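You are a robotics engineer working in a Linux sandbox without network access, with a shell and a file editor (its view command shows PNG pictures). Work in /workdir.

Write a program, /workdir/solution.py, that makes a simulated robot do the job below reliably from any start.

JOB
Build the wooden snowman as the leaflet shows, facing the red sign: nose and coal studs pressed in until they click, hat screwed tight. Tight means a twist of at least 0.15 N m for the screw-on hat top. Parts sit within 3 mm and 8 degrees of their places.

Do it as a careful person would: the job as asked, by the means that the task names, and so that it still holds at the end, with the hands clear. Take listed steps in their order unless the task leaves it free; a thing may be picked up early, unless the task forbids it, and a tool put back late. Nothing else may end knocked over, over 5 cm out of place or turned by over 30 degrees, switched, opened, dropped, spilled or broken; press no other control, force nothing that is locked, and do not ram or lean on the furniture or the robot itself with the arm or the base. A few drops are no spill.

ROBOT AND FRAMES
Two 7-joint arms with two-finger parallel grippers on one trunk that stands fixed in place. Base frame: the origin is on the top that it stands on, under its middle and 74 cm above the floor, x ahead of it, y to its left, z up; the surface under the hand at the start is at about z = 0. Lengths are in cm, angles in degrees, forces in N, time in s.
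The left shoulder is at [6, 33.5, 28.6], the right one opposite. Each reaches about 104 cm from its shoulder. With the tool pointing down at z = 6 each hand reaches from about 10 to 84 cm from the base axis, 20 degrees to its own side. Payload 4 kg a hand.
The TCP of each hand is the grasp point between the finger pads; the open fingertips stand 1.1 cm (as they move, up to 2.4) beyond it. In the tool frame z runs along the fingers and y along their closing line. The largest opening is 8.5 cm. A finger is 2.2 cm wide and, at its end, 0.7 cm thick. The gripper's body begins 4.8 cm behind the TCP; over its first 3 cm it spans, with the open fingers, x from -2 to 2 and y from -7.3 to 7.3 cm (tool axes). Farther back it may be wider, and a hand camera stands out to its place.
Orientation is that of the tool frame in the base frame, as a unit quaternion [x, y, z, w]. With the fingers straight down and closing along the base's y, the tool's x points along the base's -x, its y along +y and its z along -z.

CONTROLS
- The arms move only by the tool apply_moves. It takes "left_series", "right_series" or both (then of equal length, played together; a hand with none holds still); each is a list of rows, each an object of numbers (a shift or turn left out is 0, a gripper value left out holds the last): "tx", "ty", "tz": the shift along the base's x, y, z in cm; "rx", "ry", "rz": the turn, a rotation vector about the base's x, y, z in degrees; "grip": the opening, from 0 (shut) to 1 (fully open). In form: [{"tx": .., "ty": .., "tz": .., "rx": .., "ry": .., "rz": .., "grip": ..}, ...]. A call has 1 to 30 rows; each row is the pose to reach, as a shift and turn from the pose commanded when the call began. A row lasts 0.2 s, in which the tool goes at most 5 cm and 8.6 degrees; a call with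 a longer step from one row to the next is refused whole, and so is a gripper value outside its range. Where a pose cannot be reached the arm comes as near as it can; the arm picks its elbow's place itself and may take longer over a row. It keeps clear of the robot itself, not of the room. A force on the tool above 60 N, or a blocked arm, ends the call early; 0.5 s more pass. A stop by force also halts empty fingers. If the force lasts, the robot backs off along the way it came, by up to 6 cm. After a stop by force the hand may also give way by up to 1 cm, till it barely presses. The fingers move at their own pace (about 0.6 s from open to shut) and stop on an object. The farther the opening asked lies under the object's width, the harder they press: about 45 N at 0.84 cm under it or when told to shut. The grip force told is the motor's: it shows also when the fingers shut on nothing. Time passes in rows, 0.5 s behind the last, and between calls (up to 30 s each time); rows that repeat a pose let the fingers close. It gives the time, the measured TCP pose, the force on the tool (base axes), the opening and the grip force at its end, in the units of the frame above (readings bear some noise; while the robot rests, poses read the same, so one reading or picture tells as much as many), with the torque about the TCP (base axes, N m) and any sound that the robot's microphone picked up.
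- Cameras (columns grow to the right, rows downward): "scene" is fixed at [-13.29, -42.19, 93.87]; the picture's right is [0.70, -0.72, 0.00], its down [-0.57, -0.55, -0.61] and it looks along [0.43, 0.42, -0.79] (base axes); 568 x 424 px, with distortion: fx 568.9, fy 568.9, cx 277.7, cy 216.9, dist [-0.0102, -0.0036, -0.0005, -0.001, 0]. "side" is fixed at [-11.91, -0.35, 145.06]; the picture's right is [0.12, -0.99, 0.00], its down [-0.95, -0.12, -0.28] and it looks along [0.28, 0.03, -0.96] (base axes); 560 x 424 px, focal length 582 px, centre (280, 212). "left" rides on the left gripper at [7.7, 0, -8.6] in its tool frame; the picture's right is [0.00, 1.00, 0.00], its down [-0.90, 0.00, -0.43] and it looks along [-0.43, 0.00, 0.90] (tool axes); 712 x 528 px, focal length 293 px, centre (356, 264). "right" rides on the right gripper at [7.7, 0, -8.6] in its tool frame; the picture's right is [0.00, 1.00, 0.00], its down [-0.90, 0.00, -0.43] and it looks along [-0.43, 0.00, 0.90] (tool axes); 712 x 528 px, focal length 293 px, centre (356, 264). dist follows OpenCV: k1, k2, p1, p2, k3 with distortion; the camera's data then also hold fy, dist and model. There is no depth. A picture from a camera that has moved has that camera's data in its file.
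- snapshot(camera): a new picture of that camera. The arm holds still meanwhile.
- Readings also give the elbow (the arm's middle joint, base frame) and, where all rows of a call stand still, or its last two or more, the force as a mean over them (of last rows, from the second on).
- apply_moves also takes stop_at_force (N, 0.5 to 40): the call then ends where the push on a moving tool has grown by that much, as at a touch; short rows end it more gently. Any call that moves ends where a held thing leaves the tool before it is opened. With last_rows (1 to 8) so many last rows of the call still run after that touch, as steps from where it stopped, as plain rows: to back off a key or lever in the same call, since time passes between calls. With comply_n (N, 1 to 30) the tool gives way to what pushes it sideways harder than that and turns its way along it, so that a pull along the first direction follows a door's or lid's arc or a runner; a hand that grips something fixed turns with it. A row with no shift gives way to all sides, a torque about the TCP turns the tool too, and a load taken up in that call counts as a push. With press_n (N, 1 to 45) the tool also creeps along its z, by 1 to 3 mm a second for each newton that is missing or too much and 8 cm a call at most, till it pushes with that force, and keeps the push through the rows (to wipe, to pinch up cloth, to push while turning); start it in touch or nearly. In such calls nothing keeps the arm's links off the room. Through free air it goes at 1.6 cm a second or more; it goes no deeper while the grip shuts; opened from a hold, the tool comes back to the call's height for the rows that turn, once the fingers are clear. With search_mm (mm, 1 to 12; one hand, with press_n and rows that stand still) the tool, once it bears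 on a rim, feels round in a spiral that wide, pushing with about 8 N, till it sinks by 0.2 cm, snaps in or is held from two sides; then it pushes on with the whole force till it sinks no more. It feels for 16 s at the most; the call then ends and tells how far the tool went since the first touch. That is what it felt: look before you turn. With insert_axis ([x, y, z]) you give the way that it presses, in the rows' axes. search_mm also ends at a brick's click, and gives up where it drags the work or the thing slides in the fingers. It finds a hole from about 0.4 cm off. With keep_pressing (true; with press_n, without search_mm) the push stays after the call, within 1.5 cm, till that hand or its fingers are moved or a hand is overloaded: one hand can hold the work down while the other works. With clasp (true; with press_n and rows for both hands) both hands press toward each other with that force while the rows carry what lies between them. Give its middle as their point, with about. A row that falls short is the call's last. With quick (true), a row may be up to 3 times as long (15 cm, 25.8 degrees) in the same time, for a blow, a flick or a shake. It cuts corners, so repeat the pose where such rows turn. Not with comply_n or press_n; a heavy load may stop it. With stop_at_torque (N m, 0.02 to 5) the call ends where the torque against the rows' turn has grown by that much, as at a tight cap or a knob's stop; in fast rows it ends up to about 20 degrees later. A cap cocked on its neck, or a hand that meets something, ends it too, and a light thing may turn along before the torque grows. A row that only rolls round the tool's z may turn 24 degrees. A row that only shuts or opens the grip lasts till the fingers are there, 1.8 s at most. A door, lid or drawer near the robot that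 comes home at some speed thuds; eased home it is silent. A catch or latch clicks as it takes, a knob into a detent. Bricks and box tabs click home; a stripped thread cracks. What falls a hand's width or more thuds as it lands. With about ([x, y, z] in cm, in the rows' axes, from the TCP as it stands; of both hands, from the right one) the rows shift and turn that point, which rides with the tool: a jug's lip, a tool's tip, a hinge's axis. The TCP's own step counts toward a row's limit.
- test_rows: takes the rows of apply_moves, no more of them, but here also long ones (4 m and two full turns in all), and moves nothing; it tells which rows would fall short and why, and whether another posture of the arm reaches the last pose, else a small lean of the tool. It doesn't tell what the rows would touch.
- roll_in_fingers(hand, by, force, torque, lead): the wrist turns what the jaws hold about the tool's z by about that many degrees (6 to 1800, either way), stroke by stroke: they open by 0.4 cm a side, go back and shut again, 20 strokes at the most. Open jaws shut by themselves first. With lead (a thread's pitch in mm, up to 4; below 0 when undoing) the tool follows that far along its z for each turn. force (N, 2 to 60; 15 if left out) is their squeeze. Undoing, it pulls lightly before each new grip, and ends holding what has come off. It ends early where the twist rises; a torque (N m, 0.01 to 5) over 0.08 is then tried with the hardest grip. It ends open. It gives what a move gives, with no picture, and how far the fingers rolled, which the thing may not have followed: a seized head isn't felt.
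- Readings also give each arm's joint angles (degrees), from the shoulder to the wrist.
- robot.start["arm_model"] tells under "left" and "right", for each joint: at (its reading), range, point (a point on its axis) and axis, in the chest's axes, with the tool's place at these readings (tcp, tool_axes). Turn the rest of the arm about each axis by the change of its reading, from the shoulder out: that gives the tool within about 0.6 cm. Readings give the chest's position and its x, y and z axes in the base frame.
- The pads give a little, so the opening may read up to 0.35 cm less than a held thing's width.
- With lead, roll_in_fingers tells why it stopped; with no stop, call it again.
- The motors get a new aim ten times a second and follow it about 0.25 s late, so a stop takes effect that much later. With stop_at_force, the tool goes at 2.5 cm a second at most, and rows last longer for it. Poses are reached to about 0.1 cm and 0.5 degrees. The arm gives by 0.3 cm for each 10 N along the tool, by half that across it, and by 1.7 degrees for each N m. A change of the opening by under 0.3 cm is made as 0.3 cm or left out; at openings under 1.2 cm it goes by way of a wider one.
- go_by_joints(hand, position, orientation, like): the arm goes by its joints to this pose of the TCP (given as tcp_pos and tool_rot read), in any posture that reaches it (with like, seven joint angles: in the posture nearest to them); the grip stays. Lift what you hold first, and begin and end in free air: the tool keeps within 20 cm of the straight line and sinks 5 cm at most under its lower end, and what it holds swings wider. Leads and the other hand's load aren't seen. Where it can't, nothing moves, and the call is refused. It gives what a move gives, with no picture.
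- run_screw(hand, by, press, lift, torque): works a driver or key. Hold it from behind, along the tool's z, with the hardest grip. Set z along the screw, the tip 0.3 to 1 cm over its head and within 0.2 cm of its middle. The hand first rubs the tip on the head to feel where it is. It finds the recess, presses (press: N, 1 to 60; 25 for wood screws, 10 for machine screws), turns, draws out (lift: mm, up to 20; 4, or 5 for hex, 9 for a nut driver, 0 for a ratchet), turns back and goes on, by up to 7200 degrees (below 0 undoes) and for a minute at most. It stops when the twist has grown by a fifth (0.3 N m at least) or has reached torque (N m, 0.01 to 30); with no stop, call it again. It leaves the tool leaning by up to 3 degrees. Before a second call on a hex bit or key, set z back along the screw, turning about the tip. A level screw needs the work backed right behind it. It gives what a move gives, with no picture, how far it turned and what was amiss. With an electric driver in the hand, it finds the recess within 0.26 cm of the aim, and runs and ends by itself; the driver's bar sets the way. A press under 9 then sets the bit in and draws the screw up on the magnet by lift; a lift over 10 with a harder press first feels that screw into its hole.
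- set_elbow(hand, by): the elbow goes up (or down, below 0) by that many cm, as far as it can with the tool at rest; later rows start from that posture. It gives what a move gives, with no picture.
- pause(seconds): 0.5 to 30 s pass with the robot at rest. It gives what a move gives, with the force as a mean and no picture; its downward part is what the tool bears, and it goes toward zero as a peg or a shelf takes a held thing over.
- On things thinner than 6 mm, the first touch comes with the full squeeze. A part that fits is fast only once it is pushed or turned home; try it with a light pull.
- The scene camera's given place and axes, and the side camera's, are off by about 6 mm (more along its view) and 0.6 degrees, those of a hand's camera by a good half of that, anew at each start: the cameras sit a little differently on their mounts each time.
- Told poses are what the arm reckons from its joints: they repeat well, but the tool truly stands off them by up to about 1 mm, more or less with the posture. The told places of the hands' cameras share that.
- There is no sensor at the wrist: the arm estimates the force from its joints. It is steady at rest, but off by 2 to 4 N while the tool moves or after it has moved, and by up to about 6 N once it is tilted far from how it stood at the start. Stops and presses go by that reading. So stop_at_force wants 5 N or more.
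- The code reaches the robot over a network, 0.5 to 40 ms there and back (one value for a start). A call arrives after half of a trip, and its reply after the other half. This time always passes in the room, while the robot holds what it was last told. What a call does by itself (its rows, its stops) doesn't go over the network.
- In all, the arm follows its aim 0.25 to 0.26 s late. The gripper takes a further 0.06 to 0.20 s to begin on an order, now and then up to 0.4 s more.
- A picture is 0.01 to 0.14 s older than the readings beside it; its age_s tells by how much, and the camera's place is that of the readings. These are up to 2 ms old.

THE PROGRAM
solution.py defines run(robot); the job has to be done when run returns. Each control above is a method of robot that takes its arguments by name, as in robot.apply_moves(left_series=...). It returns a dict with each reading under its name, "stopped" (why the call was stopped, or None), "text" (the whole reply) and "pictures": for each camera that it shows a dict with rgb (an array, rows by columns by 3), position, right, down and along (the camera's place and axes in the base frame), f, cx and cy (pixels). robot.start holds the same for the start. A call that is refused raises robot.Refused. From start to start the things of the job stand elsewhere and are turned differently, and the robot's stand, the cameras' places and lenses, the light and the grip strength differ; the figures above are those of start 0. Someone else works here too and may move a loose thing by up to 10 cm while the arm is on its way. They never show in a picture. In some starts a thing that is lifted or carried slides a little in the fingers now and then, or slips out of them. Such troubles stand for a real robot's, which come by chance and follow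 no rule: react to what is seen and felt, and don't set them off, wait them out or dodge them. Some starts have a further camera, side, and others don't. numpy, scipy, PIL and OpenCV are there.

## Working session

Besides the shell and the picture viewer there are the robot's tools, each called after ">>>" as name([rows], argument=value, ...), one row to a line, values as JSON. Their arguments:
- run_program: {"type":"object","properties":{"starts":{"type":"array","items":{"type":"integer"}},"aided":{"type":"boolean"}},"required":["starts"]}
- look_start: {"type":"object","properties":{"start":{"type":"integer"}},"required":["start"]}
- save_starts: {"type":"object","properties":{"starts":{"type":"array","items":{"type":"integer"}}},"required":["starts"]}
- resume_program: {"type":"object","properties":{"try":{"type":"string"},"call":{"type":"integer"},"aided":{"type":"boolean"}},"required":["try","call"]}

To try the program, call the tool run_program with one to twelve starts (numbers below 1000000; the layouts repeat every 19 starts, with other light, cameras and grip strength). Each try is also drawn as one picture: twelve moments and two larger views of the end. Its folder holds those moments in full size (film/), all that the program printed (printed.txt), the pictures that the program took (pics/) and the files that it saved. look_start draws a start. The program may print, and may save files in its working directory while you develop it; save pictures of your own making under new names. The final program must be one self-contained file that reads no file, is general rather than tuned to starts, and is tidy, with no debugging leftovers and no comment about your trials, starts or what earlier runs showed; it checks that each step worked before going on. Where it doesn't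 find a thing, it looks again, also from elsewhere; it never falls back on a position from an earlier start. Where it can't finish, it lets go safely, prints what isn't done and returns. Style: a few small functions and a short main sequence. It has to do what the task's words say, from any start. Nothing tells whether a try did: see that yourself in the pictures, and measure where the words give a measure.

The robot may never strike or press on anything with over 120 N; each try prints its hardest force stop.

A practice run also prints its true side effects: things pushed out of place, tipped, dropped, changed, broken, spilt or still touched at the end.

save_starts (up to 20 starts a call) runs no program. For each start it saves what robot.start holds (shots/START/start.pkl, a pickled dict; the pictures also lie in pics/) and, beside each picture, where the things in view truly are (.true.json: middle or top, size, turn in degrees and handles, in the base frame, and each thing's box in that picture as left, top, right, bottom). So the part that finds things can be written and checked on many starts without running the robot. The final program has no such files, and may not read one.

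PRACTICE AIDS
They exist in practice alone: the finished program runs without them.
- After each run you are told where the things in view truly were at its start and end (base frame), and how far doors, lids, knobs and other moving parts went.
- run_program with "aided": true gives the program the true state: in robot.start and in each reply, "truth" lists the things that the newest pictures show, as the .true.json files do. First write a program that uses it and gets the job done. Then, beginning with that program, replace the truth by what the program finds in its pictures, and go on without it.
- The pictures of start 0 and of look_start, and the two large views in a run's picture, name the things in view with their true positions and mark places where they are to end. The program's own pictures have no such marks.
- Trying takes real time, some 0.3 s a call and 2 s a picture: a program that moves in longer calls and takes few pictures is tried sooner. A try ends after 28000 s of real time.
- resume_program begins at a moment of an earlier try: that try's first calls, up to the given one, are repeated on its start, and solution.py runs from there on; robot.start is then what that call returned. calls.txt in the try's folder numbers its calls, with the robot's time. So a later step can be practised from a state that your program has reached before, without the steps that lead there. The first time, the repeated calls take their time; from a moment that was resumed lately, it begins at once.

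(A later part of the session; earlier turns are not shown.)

```bash
cd /workdir; f=runs/026_start316/log.txt; n=$(grep -n '>> fetch big' $f | head -1 | cut -d: -f1); sed -n "$((n)),+130p" $f | grep -v 'see leaflet' | cut -c1-190 | awk '/plan big/{c++; if(c>6) next} {print}'; grep -h heard runs/026*/log.txt | grep -v "w [5-7]\.[0-9]* \[" | cut -c1-200 | head -20
```

```text
>> fetch big
>> face big
   way to look there right 0.56 z [ 0.26  0.   -0.97] x [-0.97  0.   -0.26]
[69] 152s go_by r [34.2  18.76 18.88] F [-0.7 -2.2  0.7] w 1.6 [ 65  42   0  67   8  70 113] dq 0   
[70] 153s go_by r [31.11 29.91 13.01] F [-0.2 -1.8 -0.2] w 1.6 [ 74  57  -2  50  17  71 100] dq 1   
[71] 154s go_by r [31.21 29.92 11.27] F [-0.7 -1.2 -0.1] w 1.6 [74 58 -2 51 17 68 99] dq 1   
[72] 155s apply r [31.2  29.9  11.23] F [-0.8 -1.1 -0.1] w 8.48 [74 58 -2 51 17 68 99]    
[73] look 11 right big
     see big * 1 0.88 0.07 83 1.00
     err big[-0.06 -0.04  0.  ]-5
   orient big 1.15 0.87 [0.34 0.49 0.  ]
   plan big [36.87 29.97  0.  ] [31.82  7.04  1.96] ('right', 0.89, 'h', 2.7, 'tilt 42', 'cam', 'low') 0.6s
>> take big
   way to the big right 0.89 z [-0.31  0.6  -0.74] x [ 0.34 -0.66 -0.67]
[74] 158s apply r [31.21 29.9  11.23] F [-0.6 -1.1 -0.1] w 7.07 [74 58 -2 51 17 68 99]    
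[75] 159s go_by r [30.23 29.9  15.46] F [-0.2 -1.2 -0.7] w 7.07 [ 74  55  -2  49  17  73 100] dq 2   
[76] 164s go_by r [38.69 27.43 10.68] F [ 0.3 -1.5 -0.3] w 7.07 [ 54  63   0  40 -17  77  15] dq 0   
[77] 169s go_by r [40.54 22.89 11.54] F [-1.1  0.3  1.3] w 7.07 [ 40  52   0  76 -53  54 -69] dq 0   
[78] 170s go_by r [39.5  24.8   9.12] F [-0.4 -1.   2. ] w 7.07 [ 42  55  -1  75 -54  52 -69] dq 1   
[79] look 12 right big
     see big * 1 0.80 0.16 94 0.90
     err big[-0.03 -0.04 -0.  ]-0
[80] 171s apply r [39.18 25.29  8.25] F [-0.7 -1.   1.8] w 7.07 [ 42  56  -2  76 -55  50 -68]    
[81] 174s apply r [37.03 29.49  3.03] F [-1.7 -0.7  1.6] w 7.07 [ 46  63  -3  72 -57  45 -69] {'stop_at_force': 12}   
[82] 175s apply r [37.11 29.42  3.18] F [-1.7 -0.5  1.1] w 7.07 [ 46  62  -3  72 -57  45 -68]    
[83] 177s apply r [37.15 29.45  3.17] F [-1.5 -0.4  1.1] w 5.73 [ 46  62  -3  72 -57  45 -68]    
[84] 179s apply r [37.11 29.41  6.7 ] F [-2.5 -1.  -0.4] w 5.73 [ 46  59  -2  72 -56  47 -71]    
>> insert big
   way to the place of the big right 0.96 z [-0.45  0.5  -0.74] x [ 0.5  -0.55 -0.67]
[85] 180s go_by r [38.27 27.16  9.67] F [-1.4 -0.9  0.7] w 5.73 [ 44  55  -2  74 -54  50 -72] dq 1   
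[86] 181s go_by r [41.71 24.42 14.38] F [-1.7 -1.2 -0.5] w 5.73 [ 40  54   0  68 -50  61 -73] dq 0   
[87] 182s go_by r [44.1  21.67 17.34] F [-2.2 -1.3  0.8] w 0.0 [ 37  53   0  64 -47  68 -73] dq 3 {'heard': 'thud'} stopped (right hand): the held thing left the tool; the commanded pose is 
!! insert the part slipped out of the fingers
[88] 183s apply r [43.92 21.69 17.21] F [-2.  -1.2  0.5] w 0.99 [ 37  53   0  64 -47  68 -73]    
>> search big
   way to look there left 0.88 z [ 0.18 -0.18 -0.97] x [-0.68  0.68 -0.26]
[89] 185s go_by r [45.86 18.78 21.27] F [-1.8 -0.4  0.1] w 0.99 [ 34  50   1  62 -45  74 -74] dq 1   
[90] 187s go_by r [ 45.43 -23.33  31.09] F [ 0.  -1.1  0.9] w 0.99 [  1  15  10  95 -30  78 -45] dq 2   
[91] 190s go_by r [ 18.56 -35.94  29.41] F [-0.5 -1.1  2.4] w 0.99 [-35 -20  15 128 -14  82 -17] dq 0   
[92] 191s go_by r [ 17.61 -49.84  34.45] F [-0.2 -0.1  0.4] w 0.99 [-59 -11   8 110  -7  86 -12] dq 0   
[93] 193s go_by r [  9.97 -62.03  39.81] F [-0.4 -0.5  0.6] w 0.99 [-81  -3   2  93   0  90  -8] dq 1   
[94] 194s go_by r [  9.97 -62.01  37.99] F [-1.1 -1.3  0.9] w 0.99 [-80  -3   2  96   0  87  -8] dq 1   
[95] 196s go_by l [22.74 59.31 34.6 ] F [ 0.5  0.4 -0.1] w 8.51 [-63  -2  -2 101  -3  78 -39] dq 2   
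[96] 199s go_by l [33.5  51.21 31.51] F [-0.1 -0.4 -1.1] w 8.51 [-52   0 -12 106  -6  69 -69] dq 12   
[97] 201s go_by l [39.81 39.14 28.53] F [ 0.   0.1 -1.3] w 8.51 [ -39    1  -22  111   -9   60 -101] dq 21   
[98] 204s go_by l [40.62 25.39 25.89] F [ 0.9  0.  -2.5] w 8.51 [ -10    2  -14  116  -12   51 -133] dq 14   
[99] look 13 left
   way to look there left 1.02 z [ 0.13  0.22 -0.97] x [-0.48 -0.84 -0.26]
[100] 211s go_by l [40.32 21.98 25.14] F [ 1.2 -0.6 -0.5] w 8.51 [ 16   8  -3 109   2  58 -27] dq 3   
[101] 217s go_by l [41.62 18.27 25.86] F [-0.6 -0.6 -0.3] w 8.51 [ 34  14   0 102  16  66  79] dq 0   
[102] look 14 left
   locate big 2.3 -0.6
>> fetch big
>> face big
   way to look there left 0.8 z [ 0.71  0.   -0.71] x [-0.71  0.   -0.71]
[103] 220s go_by l [38.14 10.69 20.67] F [1.8 1.5 0.7] w 8.51 [ 20  18   0 109 -23  56  54] dq 0   
[104] 223s go_by l [47.67  9.17 21.9 ] F [1.6 1.2 0.1] w 8.51 [  6  22   1 116 -62  47  30] dq 0   
[105] 226s go_by l [59.34 23.3  20.77] F [-0.3 -0.7 -1.7] w 8.51 [  -8   25    1  123 -101   37    5] dq 1   
[106] 228s go_by l [57.3  45.91 14.14] F [-0.6 -2.2 -1.4] w 8.51 [ -22   29    2  129 -138   27  -22] dq 2   
[107] look 15 left big
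     refit big 0.33
     see big * 1 0.83 0.11 86 0.19
   locate big 0.8
   locate big 0.8
   locate big 0.8
!! face not where it should be: big
>> search big
>> survey
   way to look there left 0.92 z [ 0.  0. -1.] x [-0.97 -0.26 -0.  ]
[108] 232s go_by l [61.26 26.42 27.  ] F [-0.1 -0.7 -0.7] w 8.51 [ -31   25  -18  121 -102   40   20] dq 0   
[109] 235s go_by l [50.6  13.28 33.41] F [0.4 2.2 0.3] w 8.51 [-38  21 -37 113 -64  53  61] dq 1   
[110] 237s go_by l [39.51 14.85 31.71] F [1.  0.3 0.5] w 8.51 [-43  17 -54 105 -26  66 101] dq 1   
[111] 240s go_by l [39.26 27.12 33.13] F [ 0.6  0.2 -0.7] w 8.51 [-48  13 -70  96  12  79 141] dq 3   
[112] look 16 left
   way to look there left 0.76 z [-0.18  0.18 -0.97] x [-0.68  0.68  0.26]
[113] 245s go_by l [34.48 25.73 33.23] F [ 1.5  0.4 -0.4] w 8.51 [-46   6 -68 100   8  82  68] dq 4   
[114] 250s go_by l [29.85 24.37 33.25] F [ 1.5 -0.5 -0.4] w 8.51 [-42   0 -64 103   3  85  -6] dq 8   
[115] 254s go_by l [25.3  22.93 32.84] F [ 0.6 -0.9  0.3] w 8.51 [-52  -9 -71 106  -3  88 -77] dq 3   
[116] 258s go_by l [21.01 21.46 32.14] F [ 0.7 -0.2  0.7] w 8.51 [ -53  -20  -68  109  -10   92 -146] dq 3   
[117] look 17 left
   way to look there left 0.91 z [ 0. -0. -1.] x [-0.5   0.87 -0.  ]
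[118] 260s go_by l [23.5  13.31 32.83] F [0.2 0.5 0.3] w 8.51 [ -59  -26  -75  102  -20   91 -140] dq 4   
[119] 261s go_by l [24.96  4.69 33.03] F [ 1.3  0.5 -0.4] w 8.51 [ -62  -29  -82   96  -29   89 -138] dq 3   
[120] look 18 left
   way to look there right 0.9 z [ 0.13 -0.22 -0.97] x [ 0.48 -0.84  0.26]
[121] 266s go_by l [34.05 37.9  41.57] F [ 0.4 -1.  -0.4] w 8.51 [-68 -14 -39  96 -13  87 -76] dq 3   
[122] 270s go_by l [ 9.98 62.05 37.95] F [ 1.1 -0.6  0.9] w 8.51 [-81  -3   1  96   0  87  -7] dq 1   
[123] 272s go_by r [ 22.27 -57.22  36.35] F [-0.7 -1.3 -0.2] w 0.99 [-53  -2   0  99   4  84 -31] dq 0   
[124] 274s go_by r [ 31.26 -47.53  34.73] F [-1.3 -1.9  0.2] w 0.99 [-38  -2 -15 101   7  82 -54] dq 16   
[125] 277s go_by r [ 35.23 -34.93  33.36] F [-0.2 -1.6  0.4] w 0.99 [  0  -1  -8 104  11  79 -78] dq 8   
[126] 280s go_by r [ 33.2  -21.68  32.13] F [ 0.2 -2.  -0.7] w 0.99 [  14    0  -24  106   15   77 -101] dq 24   
[127] look 19 right
   way to look there right 0.79 z [-0.25 -0.07 -0.97] x [-0.93 -0.25  0.26]
[128] 284s go_by r [ 29.14 -22.24  33.07] F [-0.2 -0.3  0.8] w 0.99 [ 50  -6  10 109  13  80 -41] dq 2   
[129] 288s go_by r [ 25.26 -23.25  33.31] F [ 0.  -0.9  0.7] w 0.99 [ 63 -12  20 112  11  84  21] dq 4   
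[130] 292s go_by r [ 21.67 -24.5   32.87] F [-0.1 -0.4  0.8] w 0.99 [ 84 -18  37 114  10  88  80] dq 2   
[131] 295s go_by r [ 18.25 -25.82  32.13] F [-0.1 -1.1 -0.8] w 0.99 [ 94 -23  47 117   8  92 142] dq 1   
[132] look 20 right
   way to look there right 0.92 z [ 0.  0. -1.] x [-0.97 -0.26 -0.  ]
[133] 298s go_by r [ 24.   -10.42  36.47] F [-0.5 -1.7 -0.1] w 0.99 [ 82  -2  26  98   4  87 137] dq 2   
[134] 300s go_by r [27.22  6.6  33.06] F [-0.7 -0.8  1.1] w 0.99 [ 60  19  -3  78   1  82 132] dq 2   
[135] look 21 right
   locate big 3.7
>> fetch big
>> face big
   way to look there left 0.75 z [ 0.68 -0.18 -0.71] x [-0.68  0.18 -0.71]
[136] 304s go_by r [ 43.07 -15.1   34.89] F [-0.3 -0.8 -0.8] w 0.99 [26 14  1 83  0 84 98] dq 0   
[137] 306s go_by r [ 42.64 -39.62  36.34] F [-0.1 -1.   0.1] w 0.99 [-10   8   1  87   0  85  63] dq 1   
[138] 309s go_by r [ 29.01 -57.04  37.39] F [ 0.2 -1.1 -0.2] w 0.99 [-40   2   7  92   0  86  28] dq 6   
[139] 312s go_by r [  9.99 -61.97  38.02] F [ 0.8 -1.5  0.7] w 0.99 [-76  -3   6  96   0  87  -8] dq 6   
[140] 314s go_by l [37.92 56.42 34.78] F [-0.7 -1.2 -1. ] w 8.51 [-62   5   1 104 -37  71 -10] dq 0   
[141] 317s go_by l [56.33 46.42 35.42] F [-1.9 -0.9 -1.4] w 8.51 [-43  14   0 111 -74  55 -12] dq 0   
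[142] 319s go_by l [64.77 37.9  29.04] F [-0.6 -0.9 -0.3] w 8.51 [ -23   22    0  118 -109   39  -16] dq 0   
[143] 322s go_by l [60.92 29.3  14.15] F [ 0.  -0.2 -1.9] w 8.51 [  -3   30    0  126 -146   24  -18] dq 0   
[144] look 22 left big
     see big * 1 0.91 0.04 85 0.96
     err big[ 0.14 -0.01 -0.2 ]99
   orient big 0.00 0.00 [0. 0. 0.]
   way to look there left -0.6 z [-0.07  0.25 -0.97] x [ 0.25 -0.93 -0.26]
[145] 324s go_by l [60.19 29.43 14.81] F [-0.3 -0.7 -1.9] w 8.51 [  -3   29    1  127 -144   24  -20] dq 1   
[146] 326s go_by l [60.17 30.31 18.03] F [ 1.3 -0.3 -0.9] w 8.51 [ -13   31    8  121 -100   46   15] dq 0   
[147] 330s go_by l [44.23 34.73 15.18] F [0.1 0.6 1.5] w 8.51 [-22  33  17 115 -53  68  46] dq 0   
[148] 332s go_by l [43.43 30.87 12.01] F [1.8 0.8 0.8] w 8.51 [ -3  36   8  99 -19  67  48] dq 1   
[149] 334s go_by l [54.73 25.42 14.16] F [-0.7 -0.5 -0.8] w 8.51 [16 39 -1 84 14 66 51] dq 0   
[150] 335s go_by l [54.63 25.95 12.3 ] F [-0.9 -0.1  0.2] w 8.51 [16 40 -1 85 15 63 51] dq 0   
[151] look 23 left big
     see big * 1 0.83 0.01 47 1.00
     err big[-0.1   0.02 -0.01]-102
   orient big 0.06 0.05 [0.06 0.   0.  ]
   way to look there left 0.28 z [-0. -0. -1.] x [ 0.97  0.26 -0.  ]
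   tree search
[87] 182s go_by r [44.1  21.67 17.34] F [-2.2 -1.3  0.8] w 0.0 [ 37  53   0  64 -47  68 -73] dq 3 {'heard': 'thud'} stopped (right hand): the held thing left the tool; the commanded pose is now the me
[146] 325s go_by l [32.31  8.87 24.6 ] F [ 0.5 -0.5 -2.5] w 0.44 [ 10  19   1 112 -41  72 -46] dq 0 {'heard': 'thud'} stopped (left hand): the held thing left the tool; the commanded pose is now the m
[907] 1887s apply r [28.52  3.12 14.82] F [ 2.   0.2 -6.3] w 2.0 [ 14  61  -2 106 115 -87  73]  {'heard': 'thud'}  
```

```bash
cd /workdir; ls; wc -l src/*; cat src/a_geom.py src/b_robot.py src/c_kit.py
```

```text
dev
pics
runs
shots
solution.py
src
start0
   85 src/a_geom.py
  146 src/b_robot.py
  122 src/c_kit.py
   96 src/d_arm.py
   61 src/e_cell.py
  224 src/f_1look.py
  161 src/f_2find.py
  229 src/f_3eyes.py
  283 src/g_plan.py
  493 src/h_job.py
 1900 total
"""Builds the wooden snowman of the leaflet, one part at a time, by the two hand cameras.

Lengths are in cm and angles in degrees; a pose is a 4 x 4 matrix in the base frame.
Every part has its own z along its axis, and the stand and the balls face along their x.
"""
import copy
import itertools
from collections import Counter, namedtuple
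from functools import partial

import cv2
import numpy as np
from numpy.linalg import inv, norm
from scipy.spatial.transform import Rotation


class Trouble(Exception):
    """A step did not go as it should."""


# ---------------------------------------------------------------- poses

X, Y, Z = np.eye(3)
SAME = np.eye(4)


def unit(v):
    return np.asarray(v, float) / (norm(v, axis=-1, keepdims=True) + 1e-12)


def pose_of(place, axes):
    pose = np.zeros(np.broadcast_shapes(np.shape(place)[:-1], np.shape(axes)[:-2]) + (4, 4))
    pose[..., :3, :3], pose[..., :3, 3], pose[..., 3, 3] = axes, place, 1
    return pose


def shift(*v):
    return pose_of(v[0] if len(v) == 1 else v, np.eye(3))


def turn(axis, degrees):
    vector = np.multiply.outer(np.asarray(degrees, float), axis)
    axes = Rotation.from_rotvec(vector.reshape(-1, 3), degrees=True).as_matrix()
    return pose_of(np.zeros(3), axes.reshape(vector.shape + (3,)))


def apply(pose, points):
    return np.asarray(points) @ pose[:3, :3].T + pose[:3, 3]


def carried(poses, points):
    return points @ poses[:, :3, :3].swapaxes(1, 2) + poses[:, None, :3, 3]


def rotation_vector(pose):
    return Rotation.from_matrix(pose[..., :3, :3]).as_rotvec(degrees=True)


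def heading(v):
    return np.degrees(np.arctan2(v[1], v[0]))


def angle(a, b):
    return np.degrees(np.arccos(np.clip(unit(a) @ unit(b), -1, 1)))


def differ(a, b, cm, degrees):
    return norm(a[:3, 3] - b[:3, 3]) > cm or norm(rotation_vector(a @ inv(b))) > degrees


def lean(yaw, tilt):
    """The tool pointing down, then tilted; a positive tilt lowers its camera."""
    return turn(Z, yaw) @ turn(Y, 180 - np.asarray(tilt))


def chain(a, b, radius, gap=None):
    """Spheres (x, y, z, radius) along a line."""
    count = int(norm(np.subtract(b, a)) / (gap or radius)) + 2
    return np.c_[np.linspace(a, b, count), np.full(count, radius)]


def placed(pose, spheres):
    return np.c_[apply(pose, spheres[:, :3]), spheres[:, 3]]


# ---------------------------------------------------------------- the robot's build

SIDE = dict(left=1, right=-1)
UPPER_ARM, FOREARM, HAND = 42.1, 31.4, 31.0
JOINT_LIMITS = np.array([125, 100, 175, 145, 175, 117, 175])
JOINT_EFFORT = np.array([1.5, 1.5, 1, 1, 1.2, 1.5, 0.5])
OPEN, PAD = 8.5, 1.1
CAMERA = np.array([7.685, 0, -8.607])
TRUNK = np.vstack(
    [[[0, 0, 1.5, 5.6], [0, 0, 6, 4.8]], chain([-0.5, 0, 10], [-18, 0, 83], 2.3)]
    + [chain([-11, y, 9.4], [6.3, y, 9.4], 1.2) for y in (-1.6, 0, 1.6)]
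    + [chain([6, y, 0], [6, y, 28.6], 5.1, 3) for y in (-33, 33)])
HAND_BODY = np.array([[0, 0, -1, 3.7], [0, 3.5, -6, 4], [0, -3.5, -6, 4], [6, 0, -12, 5]], float)


def shoulder(hand):
    return np.array([6, 33 * SIDE[hand], 28.6])


def fingertip(width):
    """How far the fingertips stand beyond the TCP at this opening."""
    return np.sqrt(5.715 ** 2 - (width / 2 - 0.49) ** 2) - 3.25


def hand_boxes(width):
    """Rounded boxes (middle, half size, radius) in the tool frame, the four of the fingertips first."""
    tip, half = fingertip(width), width / 2
    out = max(6.2, half + 3.1)
    link = (half + 3.1 + out) / 4
    finger = [(0, half + .38, tip - 1.9, PAD, .38, 1.9, 0), (0, half + 1.05, tip - 2.2, 1, .35, 1.6, 0),
              (0, half + 1.7, tip - 4.35, 1.7, 1.4, .95, 0),
              (0, link + half / 2 + .15, tip - 5.9, 2, link - half / 2 - .15, .9, 0)]
    body = [(0, 0, -7.2, 2, out, 2.4, 0), (0, 0, -18, 0, 0, 7, 3.9), (8.1, 0, -9.6, .6, .4, .6, 1.1),
            (5.4, 0, -11, 1.5, 0, .4, .5), (5.8, 0, -14.6, 1.2, 3.5, .5, 1.2),
            (-4.2, 0, -9.85, 1.1, 1.6, 1.85, 0), (0, 0, -HAND, 0, 0, 0, 6)]
    return np.array([(x, side * y, *rest) for x, y, *rest in finger for side in (1, -1)] + body, float)


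def hand_gaps(tools, width, spheres):
    """For each tool pose and box: the room to the spheres, and the height over the table."""
    boxes, axes, place = hand_boxes(width), tools[:, :3, :3], tools[:, :3, 3]
    height = axes[:, 2] @ boxes[:, :3].T + place[:, 2:] - abs(axes[:, 2]) @ boxes[:, 3:6].T - boxes[:, 6]
    local = (spheres[:, :3] - place[:, None]) @ axes
    near = (abs(local - [2, 0, -17]) - spheres[:, 3:] < [11.5, 10.5, 23]).all(-1)
    tool, sphere = np.nonzero(near)
    outside = np.maximum(abs(local[near][:, None] - boxes[:, :3]) - boxes[:, 3:6], 0)
    room = np.full(height.shape, 3.0)
    np.minimum.at(room, tool, norm(outside, axis=-1) - spheres[sphere, 3:] - boxes[:, 6])
    return room, height


def link_gap(a, b, spheres):
    """The room between each line from a to b and the spheres."""
    line, offset = (b - a)[..., None, :], spheres[:, :3] - a[..., None, :]
    along = np.clip((offset * line).sum(-1) / (line * line).sum(-1), 0, 1)
    return (norm(offset - along[..., None] * line, axis=-1) - spheres[:, 3]).min(-1)


def arm_gap(hand, tools, elbow, wrist, spheres):
    """The room that the upper arm and the forearm have, also from the hand."""
    top = np.broadcast_to(shoulder(hand), elbow.shape)
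    spheres = spheres[(spheres[:, 2] + spheres[:, 3] > 9) & (norm(spheres[:, :2] - shoulder(hand)[:2], axis=1) > 1)]
    spheres = spheres[np.unique(spheres[:, :3] // 2, axis=0, return_index=True)[1]]
    gaps = [link_gap(top, elbow, spheres) - 6.5, link_gap(elbow, wrist, spheres) - 6, elbow[..., 2] - 12]
    for x, z, radius in ((0, -3, 6), (5, -12, 6)):
        offset = tools[..., :3, :] @ [x, 0, z, 1] - top
        along = np.clip((offset * (elbow - top)).sum(-1, keepdims=True) / UPPER_ARM ** 2, 0, 1)
        gaps.append(norm(offset - along * (elbow - top), axis=-1) - radius - 5)
    return np.min(gaps, axis=0)


def euler_zyz(axes, flip):
    sign = np.where(flip, -1.0, 1.0)
    return np.degrees(np.stack([np.arctan2(sign * axes[..., 1, 2], sign * axes[..., 0, 2]),
                                sign * np.arccos(np.clip(axes[..., 2, 2], -1, 1)),
                                np.arctan2(sign * axes[..., 2, 1], -sign * axes[..., 2, 0])], -1))


def joint_signs(hand):
    return np.array([-1, 0, 1, 0, 1, 0, 1]) * SIDE[hand] + [0, 1, 0, 1, 0, 1, 0]


def posture(hand, tools, swivel, flip):
    """Joint angles, elbow and wrist for tool poses, the elbow swung that far from its highest place."""
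    axes = tools[..., :3, :3]
    wrist = tools[..., :3, 3] - HAND * axes[..., 2]
    reach = norm(wrist - shoulder(hand), axis=-1, keepdims=True)
    out = (wrist - shoulder(hand)) / reach
    cosine = np.clip((UPPER_ARM ** 2 + reach ** 2 - FOREARM ** 2) / (2 * UPPER_ARM * reach), -1, .9999)
    up, swivel = unit(Z - out[..., 2:] * out), np.radians(swivel)
    upper = cosine * out + np.sqrt(1 - cosine ** 2) * (np.cos(swivel) * up + np.sin(swivel) * np.cross(out, up))
    elbow = shoulder(hand) + UPPER_ARM * upper
    fore = unit(wrist - elbow)
    hinge = unit(np.cross(upper, fore))
    first = np.stack([np.cross(hinge, upper), hinge, upper], -1)
    second = np.stack([np.cross(hinge, fore), hinge, fore], -2)
    bend = np.degrees(np.arccos(np.clip((upper * fore).sum(-1, keepdims=True), -1, 1)))
    joints = [euler_zyz(first, first[..., 2, 0] > 0), bend, euler_zyz(second @ axes * [-1, -1, 1], flip)]
    return np.concatenate(joints, -1) * joint_signs(hand), elbow, wrist


def forward(hand, joints):
    """Tool pose, elbow and wrist at these joint angles."""
    q = np.moveaxis(joints * joint_signs(hand), -1, 0)
    elbow = shift(shoulder(hand)) @ turn(Z, q[0]) @ turn(Y, q[1]) @ turn(Z, q[2]) @ shift(0, 0, UPPER_ARM)
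    wrist = elbow @ turn(Y, q[3]) @ shift(0, 0, FOREARM)
    tool = wrist @ turn(Z, q[4]) @ turn(Y, q[5]) @ turn(Z, q[6] + 180) @ shift(0, 0, HAND)
    return tool, elbow[..., :3, 3], wrist[..., :3, 3]


def joint_margin(joints):
    """About how many degrees a posture is from a joint's end or a stretched elbow."""
    return np.minimum(((JOINT_LIMITS - abs(joints)) * [2, 1, 9, 2.5, 1, 1.5, 1]).min(-1), joints[..., 3] - 22)


def best_postures(hand, paths, spheres, near):
    """For each path of tool poses: its best posture's merit (below 0: none) and first joint angles."""
    merit, start = np.full(len(paths), -1.0), np.zeros((len(paths), 7))
    for swivel in (0, -15, 15, -30, 30, -45, 45, -60, 60):
        room = None
        for flip in (False, True):
            joints, elbow, wrist = posture(hand, paths, swivel, flip)
            margin = np.minimum(joint_margin(joints), 2 * (abs(joints[..., 5]) - 8)).min(1)
            margin = np.minimum(margin, 90 - abs(np.diff(joints[..., 4:], axis=1)).max((1, 2)))
            effort = 0.1 * abs(swivel) + 0.02 * abs(joints[:, 0] - near) @ JOINT_EFFORT
            if not ((margin > 5) & (1 - effort / 50 > merit)).any():
                continue
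            room = arm_gap(hand, paths, elbow, wrist, spheres).min(1) if room is None else room
            margin = np.minimum(margin, 6 * room)
            value = np.where(margin > 5, np.maximum(np.minimum(margin, 25) / 25 - effort / 50, 0.01), -1)
            better = value > merit
            merit[better], start[better] = value[better], joints[better, 0]
    return merit, start


def nearest_posture(hand, tool, near):
    """The joint angles for a tool pose that are most like the given ones; None if it is out of reach."""
    swivels = np.arange(-100, 101, 5.0)[:, None]
    tools = np.broadcast_to(tool, (len(swivels), 4, 4))
    joints = np.vstack([posture(hand, tools, swivels, flip)[0] for flip in (False, True)])
    twin = joints * [1, -1, 1, 1, 1, 1, 1] - np.sign(joints) * [180, 0, 180, 0, 0, 0, 0]
    joints = np.vstack([joints, twin])
    joints = joints[joint_margin(joints) > -5]
    return joints[np.argmin((joints - near) ** 2 @ JOINT_EFFORT)] if len(joints) else None


# ---------------------------------------------------------------- the kit

DISC, ROD, PLATE = 7.08, 18.6, 1.8
PITCH, TIGHT = 1.4, 0.22
BALLS = dict(big=(2.87, 5.4), middle=(2.48, 4.5), head=(2.08, 3.7))


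def ball_profile(radius, height):
    z = radius * np.sin(np.linspace(-1, 1, 17) * np.arcsin(height / 2 / radius))
    return np.c_[z + height / 2, np.sqrt(radius ** 2 - z ** 2)].ravel()


def socket(ball, yaw=0, up=0):
    """A place on a ball's skin, its z pointing out."""
    radius, height = BALLS[ball]
    return shift(0, 0, height / 2) @ turn(Z, yaw) @ turn(Y, 90 - up) @ shift(0, 0, radius)


# The convex pieces of each part: a colour, then height and radius in turn.
PROFILES = dict(
    stand=[('wood', 0, DISC, 1.6, DISC, PLATE, 6.9), ('steel', PLATE, .4, ROD - .15, .38, ROD, .25)],
    scarf=[('red', 0, 1.52, .2, 1.82, .45, 1.89, .7, 1.82, .9, 1.52)],
    brim=[('black', 0, 2.25, .4, 2.25), ('red', .4, 1.26, 1.1, 1.28)],
    hat=[('black', 0, 1.28, 2.4, 1.41)],
    stud=[('wood', 0, .3, 1, .3), ('black', 1, .7, 1.8, .7, 2, .5)],
    nose=[('wood', 0, .3, 1.1, .3), ('orange', 1.1, .62, 1.9, .62, 3.6, .1)],
    tree=[('brown', 0, .3, 2, .3), ('fir', 2, 1.58, 3.4, .8), ('fir', 3.4, 1.15, 4.9, .5), ('fir', 4.9, .8, 7.1, .02)],
    twig=[('brown', 0, .3, 3.9, .3), ('white', 3.9, .58, 4.4, .58), ('fir', 4.4, .55, 4.7, .7, 5.2, .76, 5.7, .7, 6.1, .2)],
    broom=[('wood', 0, .3, 5.3, .3), ('straw', 5.3, .35, 7, .72, 8.8, .87)],
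    **{name: [('white', *ball_profile(*size))] for name, size in BALLS.items()})

# Where a part can be gripped, and at what tilts of the tool from its axis, the better ones first.
Hold = namedtuple('Hold', 'height width depth tilts ledge', defaults=[0])
STEEP = (0, -20, 20, -35, 35, -50, 50, -65, 65)
FLAT = (-80, 80, -100, 100, -120, 120, -140, 140)
HOLDS = dict(
    stand=[Hold(16.5, .8, 1, STEEP[:5])],
    big=[Hold(2.7, 5.7, 1.3, (42, -57, 50, -65, 35, 60, 0) + FLAT)],
    middle=[Hold(2.25, 4.9, 1.3, (42, -57, 50, -65, 35, -48, 60, 0) + FLAT)],
    head=[Hold(1.85, 4.1, 1.2, STEEP + FLAT)],
    scarf=[Hold(.45, 3.75, .35, STEEP + FLAT + (180,))],
    brim=[Hold(.85, 2.55, .35, STEEP, ledge=.37), Hold(.2, 4.5, .5, STEEP + FLAT)],
    hat=[Hold(1.6, 2.8, 1, (0,)), Hold(1.2, 2.8, .8, STEEP[1:] + FLAT)],
    stud=[Hold(2.3, 1.4, .6, (-90, 90)), Hold(1.5, 1.4, .5, (-60, 60, -35, 35, -120, 120, -140, 140))],
    nose=[Hold(2.35, 1.25, .5, (-104, 104)), Hold(1.5, 1.25, .5, (-80, 80, -130, 130, -60, 60))],
    tree=[Hold(2.1, 3.1, .5, STEEP + FLAT[:4])],
    twig=[Hold(5.2, 1.4, .7, STEEP + FLAT[:4])],
    broom=[Hold(7.8, 1.65, .9, STEEP + FLAT[:4])])

# How far from upright the parts rest on the table, the better way first.
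RESTS = dict(stand=(0,), big=(0, 90), middle=(0, 90), head=(0, 90), scarf=(0,), brim=(0, 50), hat=(0, 90),
             stud=(90,), nose=(104,), tree=(0, 108), twig=(85,), broom=(86,))
# How far from upright they may come to lie when they have fallen.
FALLS = dict(scarf=(0, 60), brim=(0, 50, 140, 180), hat=(0, 90), stud=(90, 115, 180), nose=(104, 75, 0), tree=(0, 55, 108),
             twig=(0, 85), broom=(0, 86))

# The leaflet's steps in their order: what each part goes on, where, and how far it slides to get there.
Seat = namedtuple('Seat', 'base pose depth')
SEATS = {name: Seat('stand', shift(0, 0, z), ROD - z)
         for name, z in dict(big=PLATE, middle=7.2, scarf=11.7, head=12.6, brim=16.3, hat=17.4).items()}
ON_ROD, ON_BOARD = tuple(SEATS), ('twig', 'broom')
SEATS.update(
    stud1=Seat('big', socket('big') @ shift(0, 0, -1.03), 1.03),
    stud2=Seat('middle', socket('middle') @ shift(0, 0, -1.03), 1.03),
    nose=Seat('head', socket('head') @ shift(0, 0, -1.03), 1.03),
    broom=Seat('stand', shift(1.5, 5, .4), 1.4),
    tree=Seat('stand', shift(-.6, -5, .6), 1.2),
    twig1=Seat('middle', socket('middle', 90, 35) @ shift(0, 0, -1.4), 1.4),
    twig2=Seat('middle', socket('middle', -90, 35) @ shift(0, 0, -1.4), 1.4))
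PUSH_FITS = ('stud1', 'stud2', 'nose')
FASTENED, PARTS = ('hat', *PUSH_FITS), ('stand', *SEATS)


def kind(name):
    return name.rstrip('12')


def length(name):
    return PROFILES[kind(name)][-1][-2]


def ring(radius, z, count):
    around = np.linspace(0, 2 * np.pi, count, endpoint=False)
    return np.c_[radius * np.cos(around), radius * np.sin(around), np.full(count, z)]


def filling(profile):
    """Spheres that about fill a turned piece."""
    heights, radii = np.reshape(profile, (-1, 2)).T
    size = min(radii.max(), np.ptp(heights) / 2, .9)
    spheres = []
    for z in np.linspace(heights[0] + size, heights[-1] - size, int(np.ptp(heights) / size - .5)):
        radius = np.interp(z, heights, radii)
        spheres.append([0, 0, z, min(radius, 1.1 * size)])
        for r in np.arange(radius - size, .1, -1.4 * size):
            spheres += [[*point, 1.1 * size] for point in ring(r, z, int(5 * r / size) + 4)]
    return np.array(spheres)


def slab(pose, length, width, radius):
    reach = length / 2 - radius, width / 2 - radius
    rows = np.linspace(-reach[1], reach[1], int(width / radius / 1.5) + 1)
    return placed(pose, np.vstack([chain([-reach[0], y, 0], [reach[0], y, 0], 1.1 * radius, 1.5 * radius) for y in rows]))


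LEAFLET = turn(X, 63) @ shift(0, 14.85, 0)
BODIES = {name: np.vstack([filling(piece[1:]) for piece in pieces]) for name, pieces in PROFILES.items()}
BODIES.update({name: np.array([[0, 0, height / 2, radius]]) for name, (radius, height) in BALLS.items()})
BODIES.update(board=slab(shift(0, 0, .9), 21.2, 10.6, .9),
              leaflet=np.vstack([slab(LEAFLET @ shift(0, 0, -1.2), 43.5, 31, 1.5), chain([-16, 13, 5], [16, 13, 5], 6)]))


def lowest(name, pose):
    """The height of a part's lowest point."""
    heights, radii = np.concatenate([piece[1:] for piece in PROFILES.get(kind(name), [(0, 0, 0)])]).reshape(-1, 2).T
    return pose[..., 2, 3] + (heights * pose[..., 2, 2:3] - radii * norm(pose[..., :2, 2:3], axis=-2)).min(-1)


def grounded(name, pose, level=0):
    """A part's pose, raised or lowered so that it rests at that level."""
    return shift(np.multiply.outer(level - lowest(name, pose), Z)) @ pose
```

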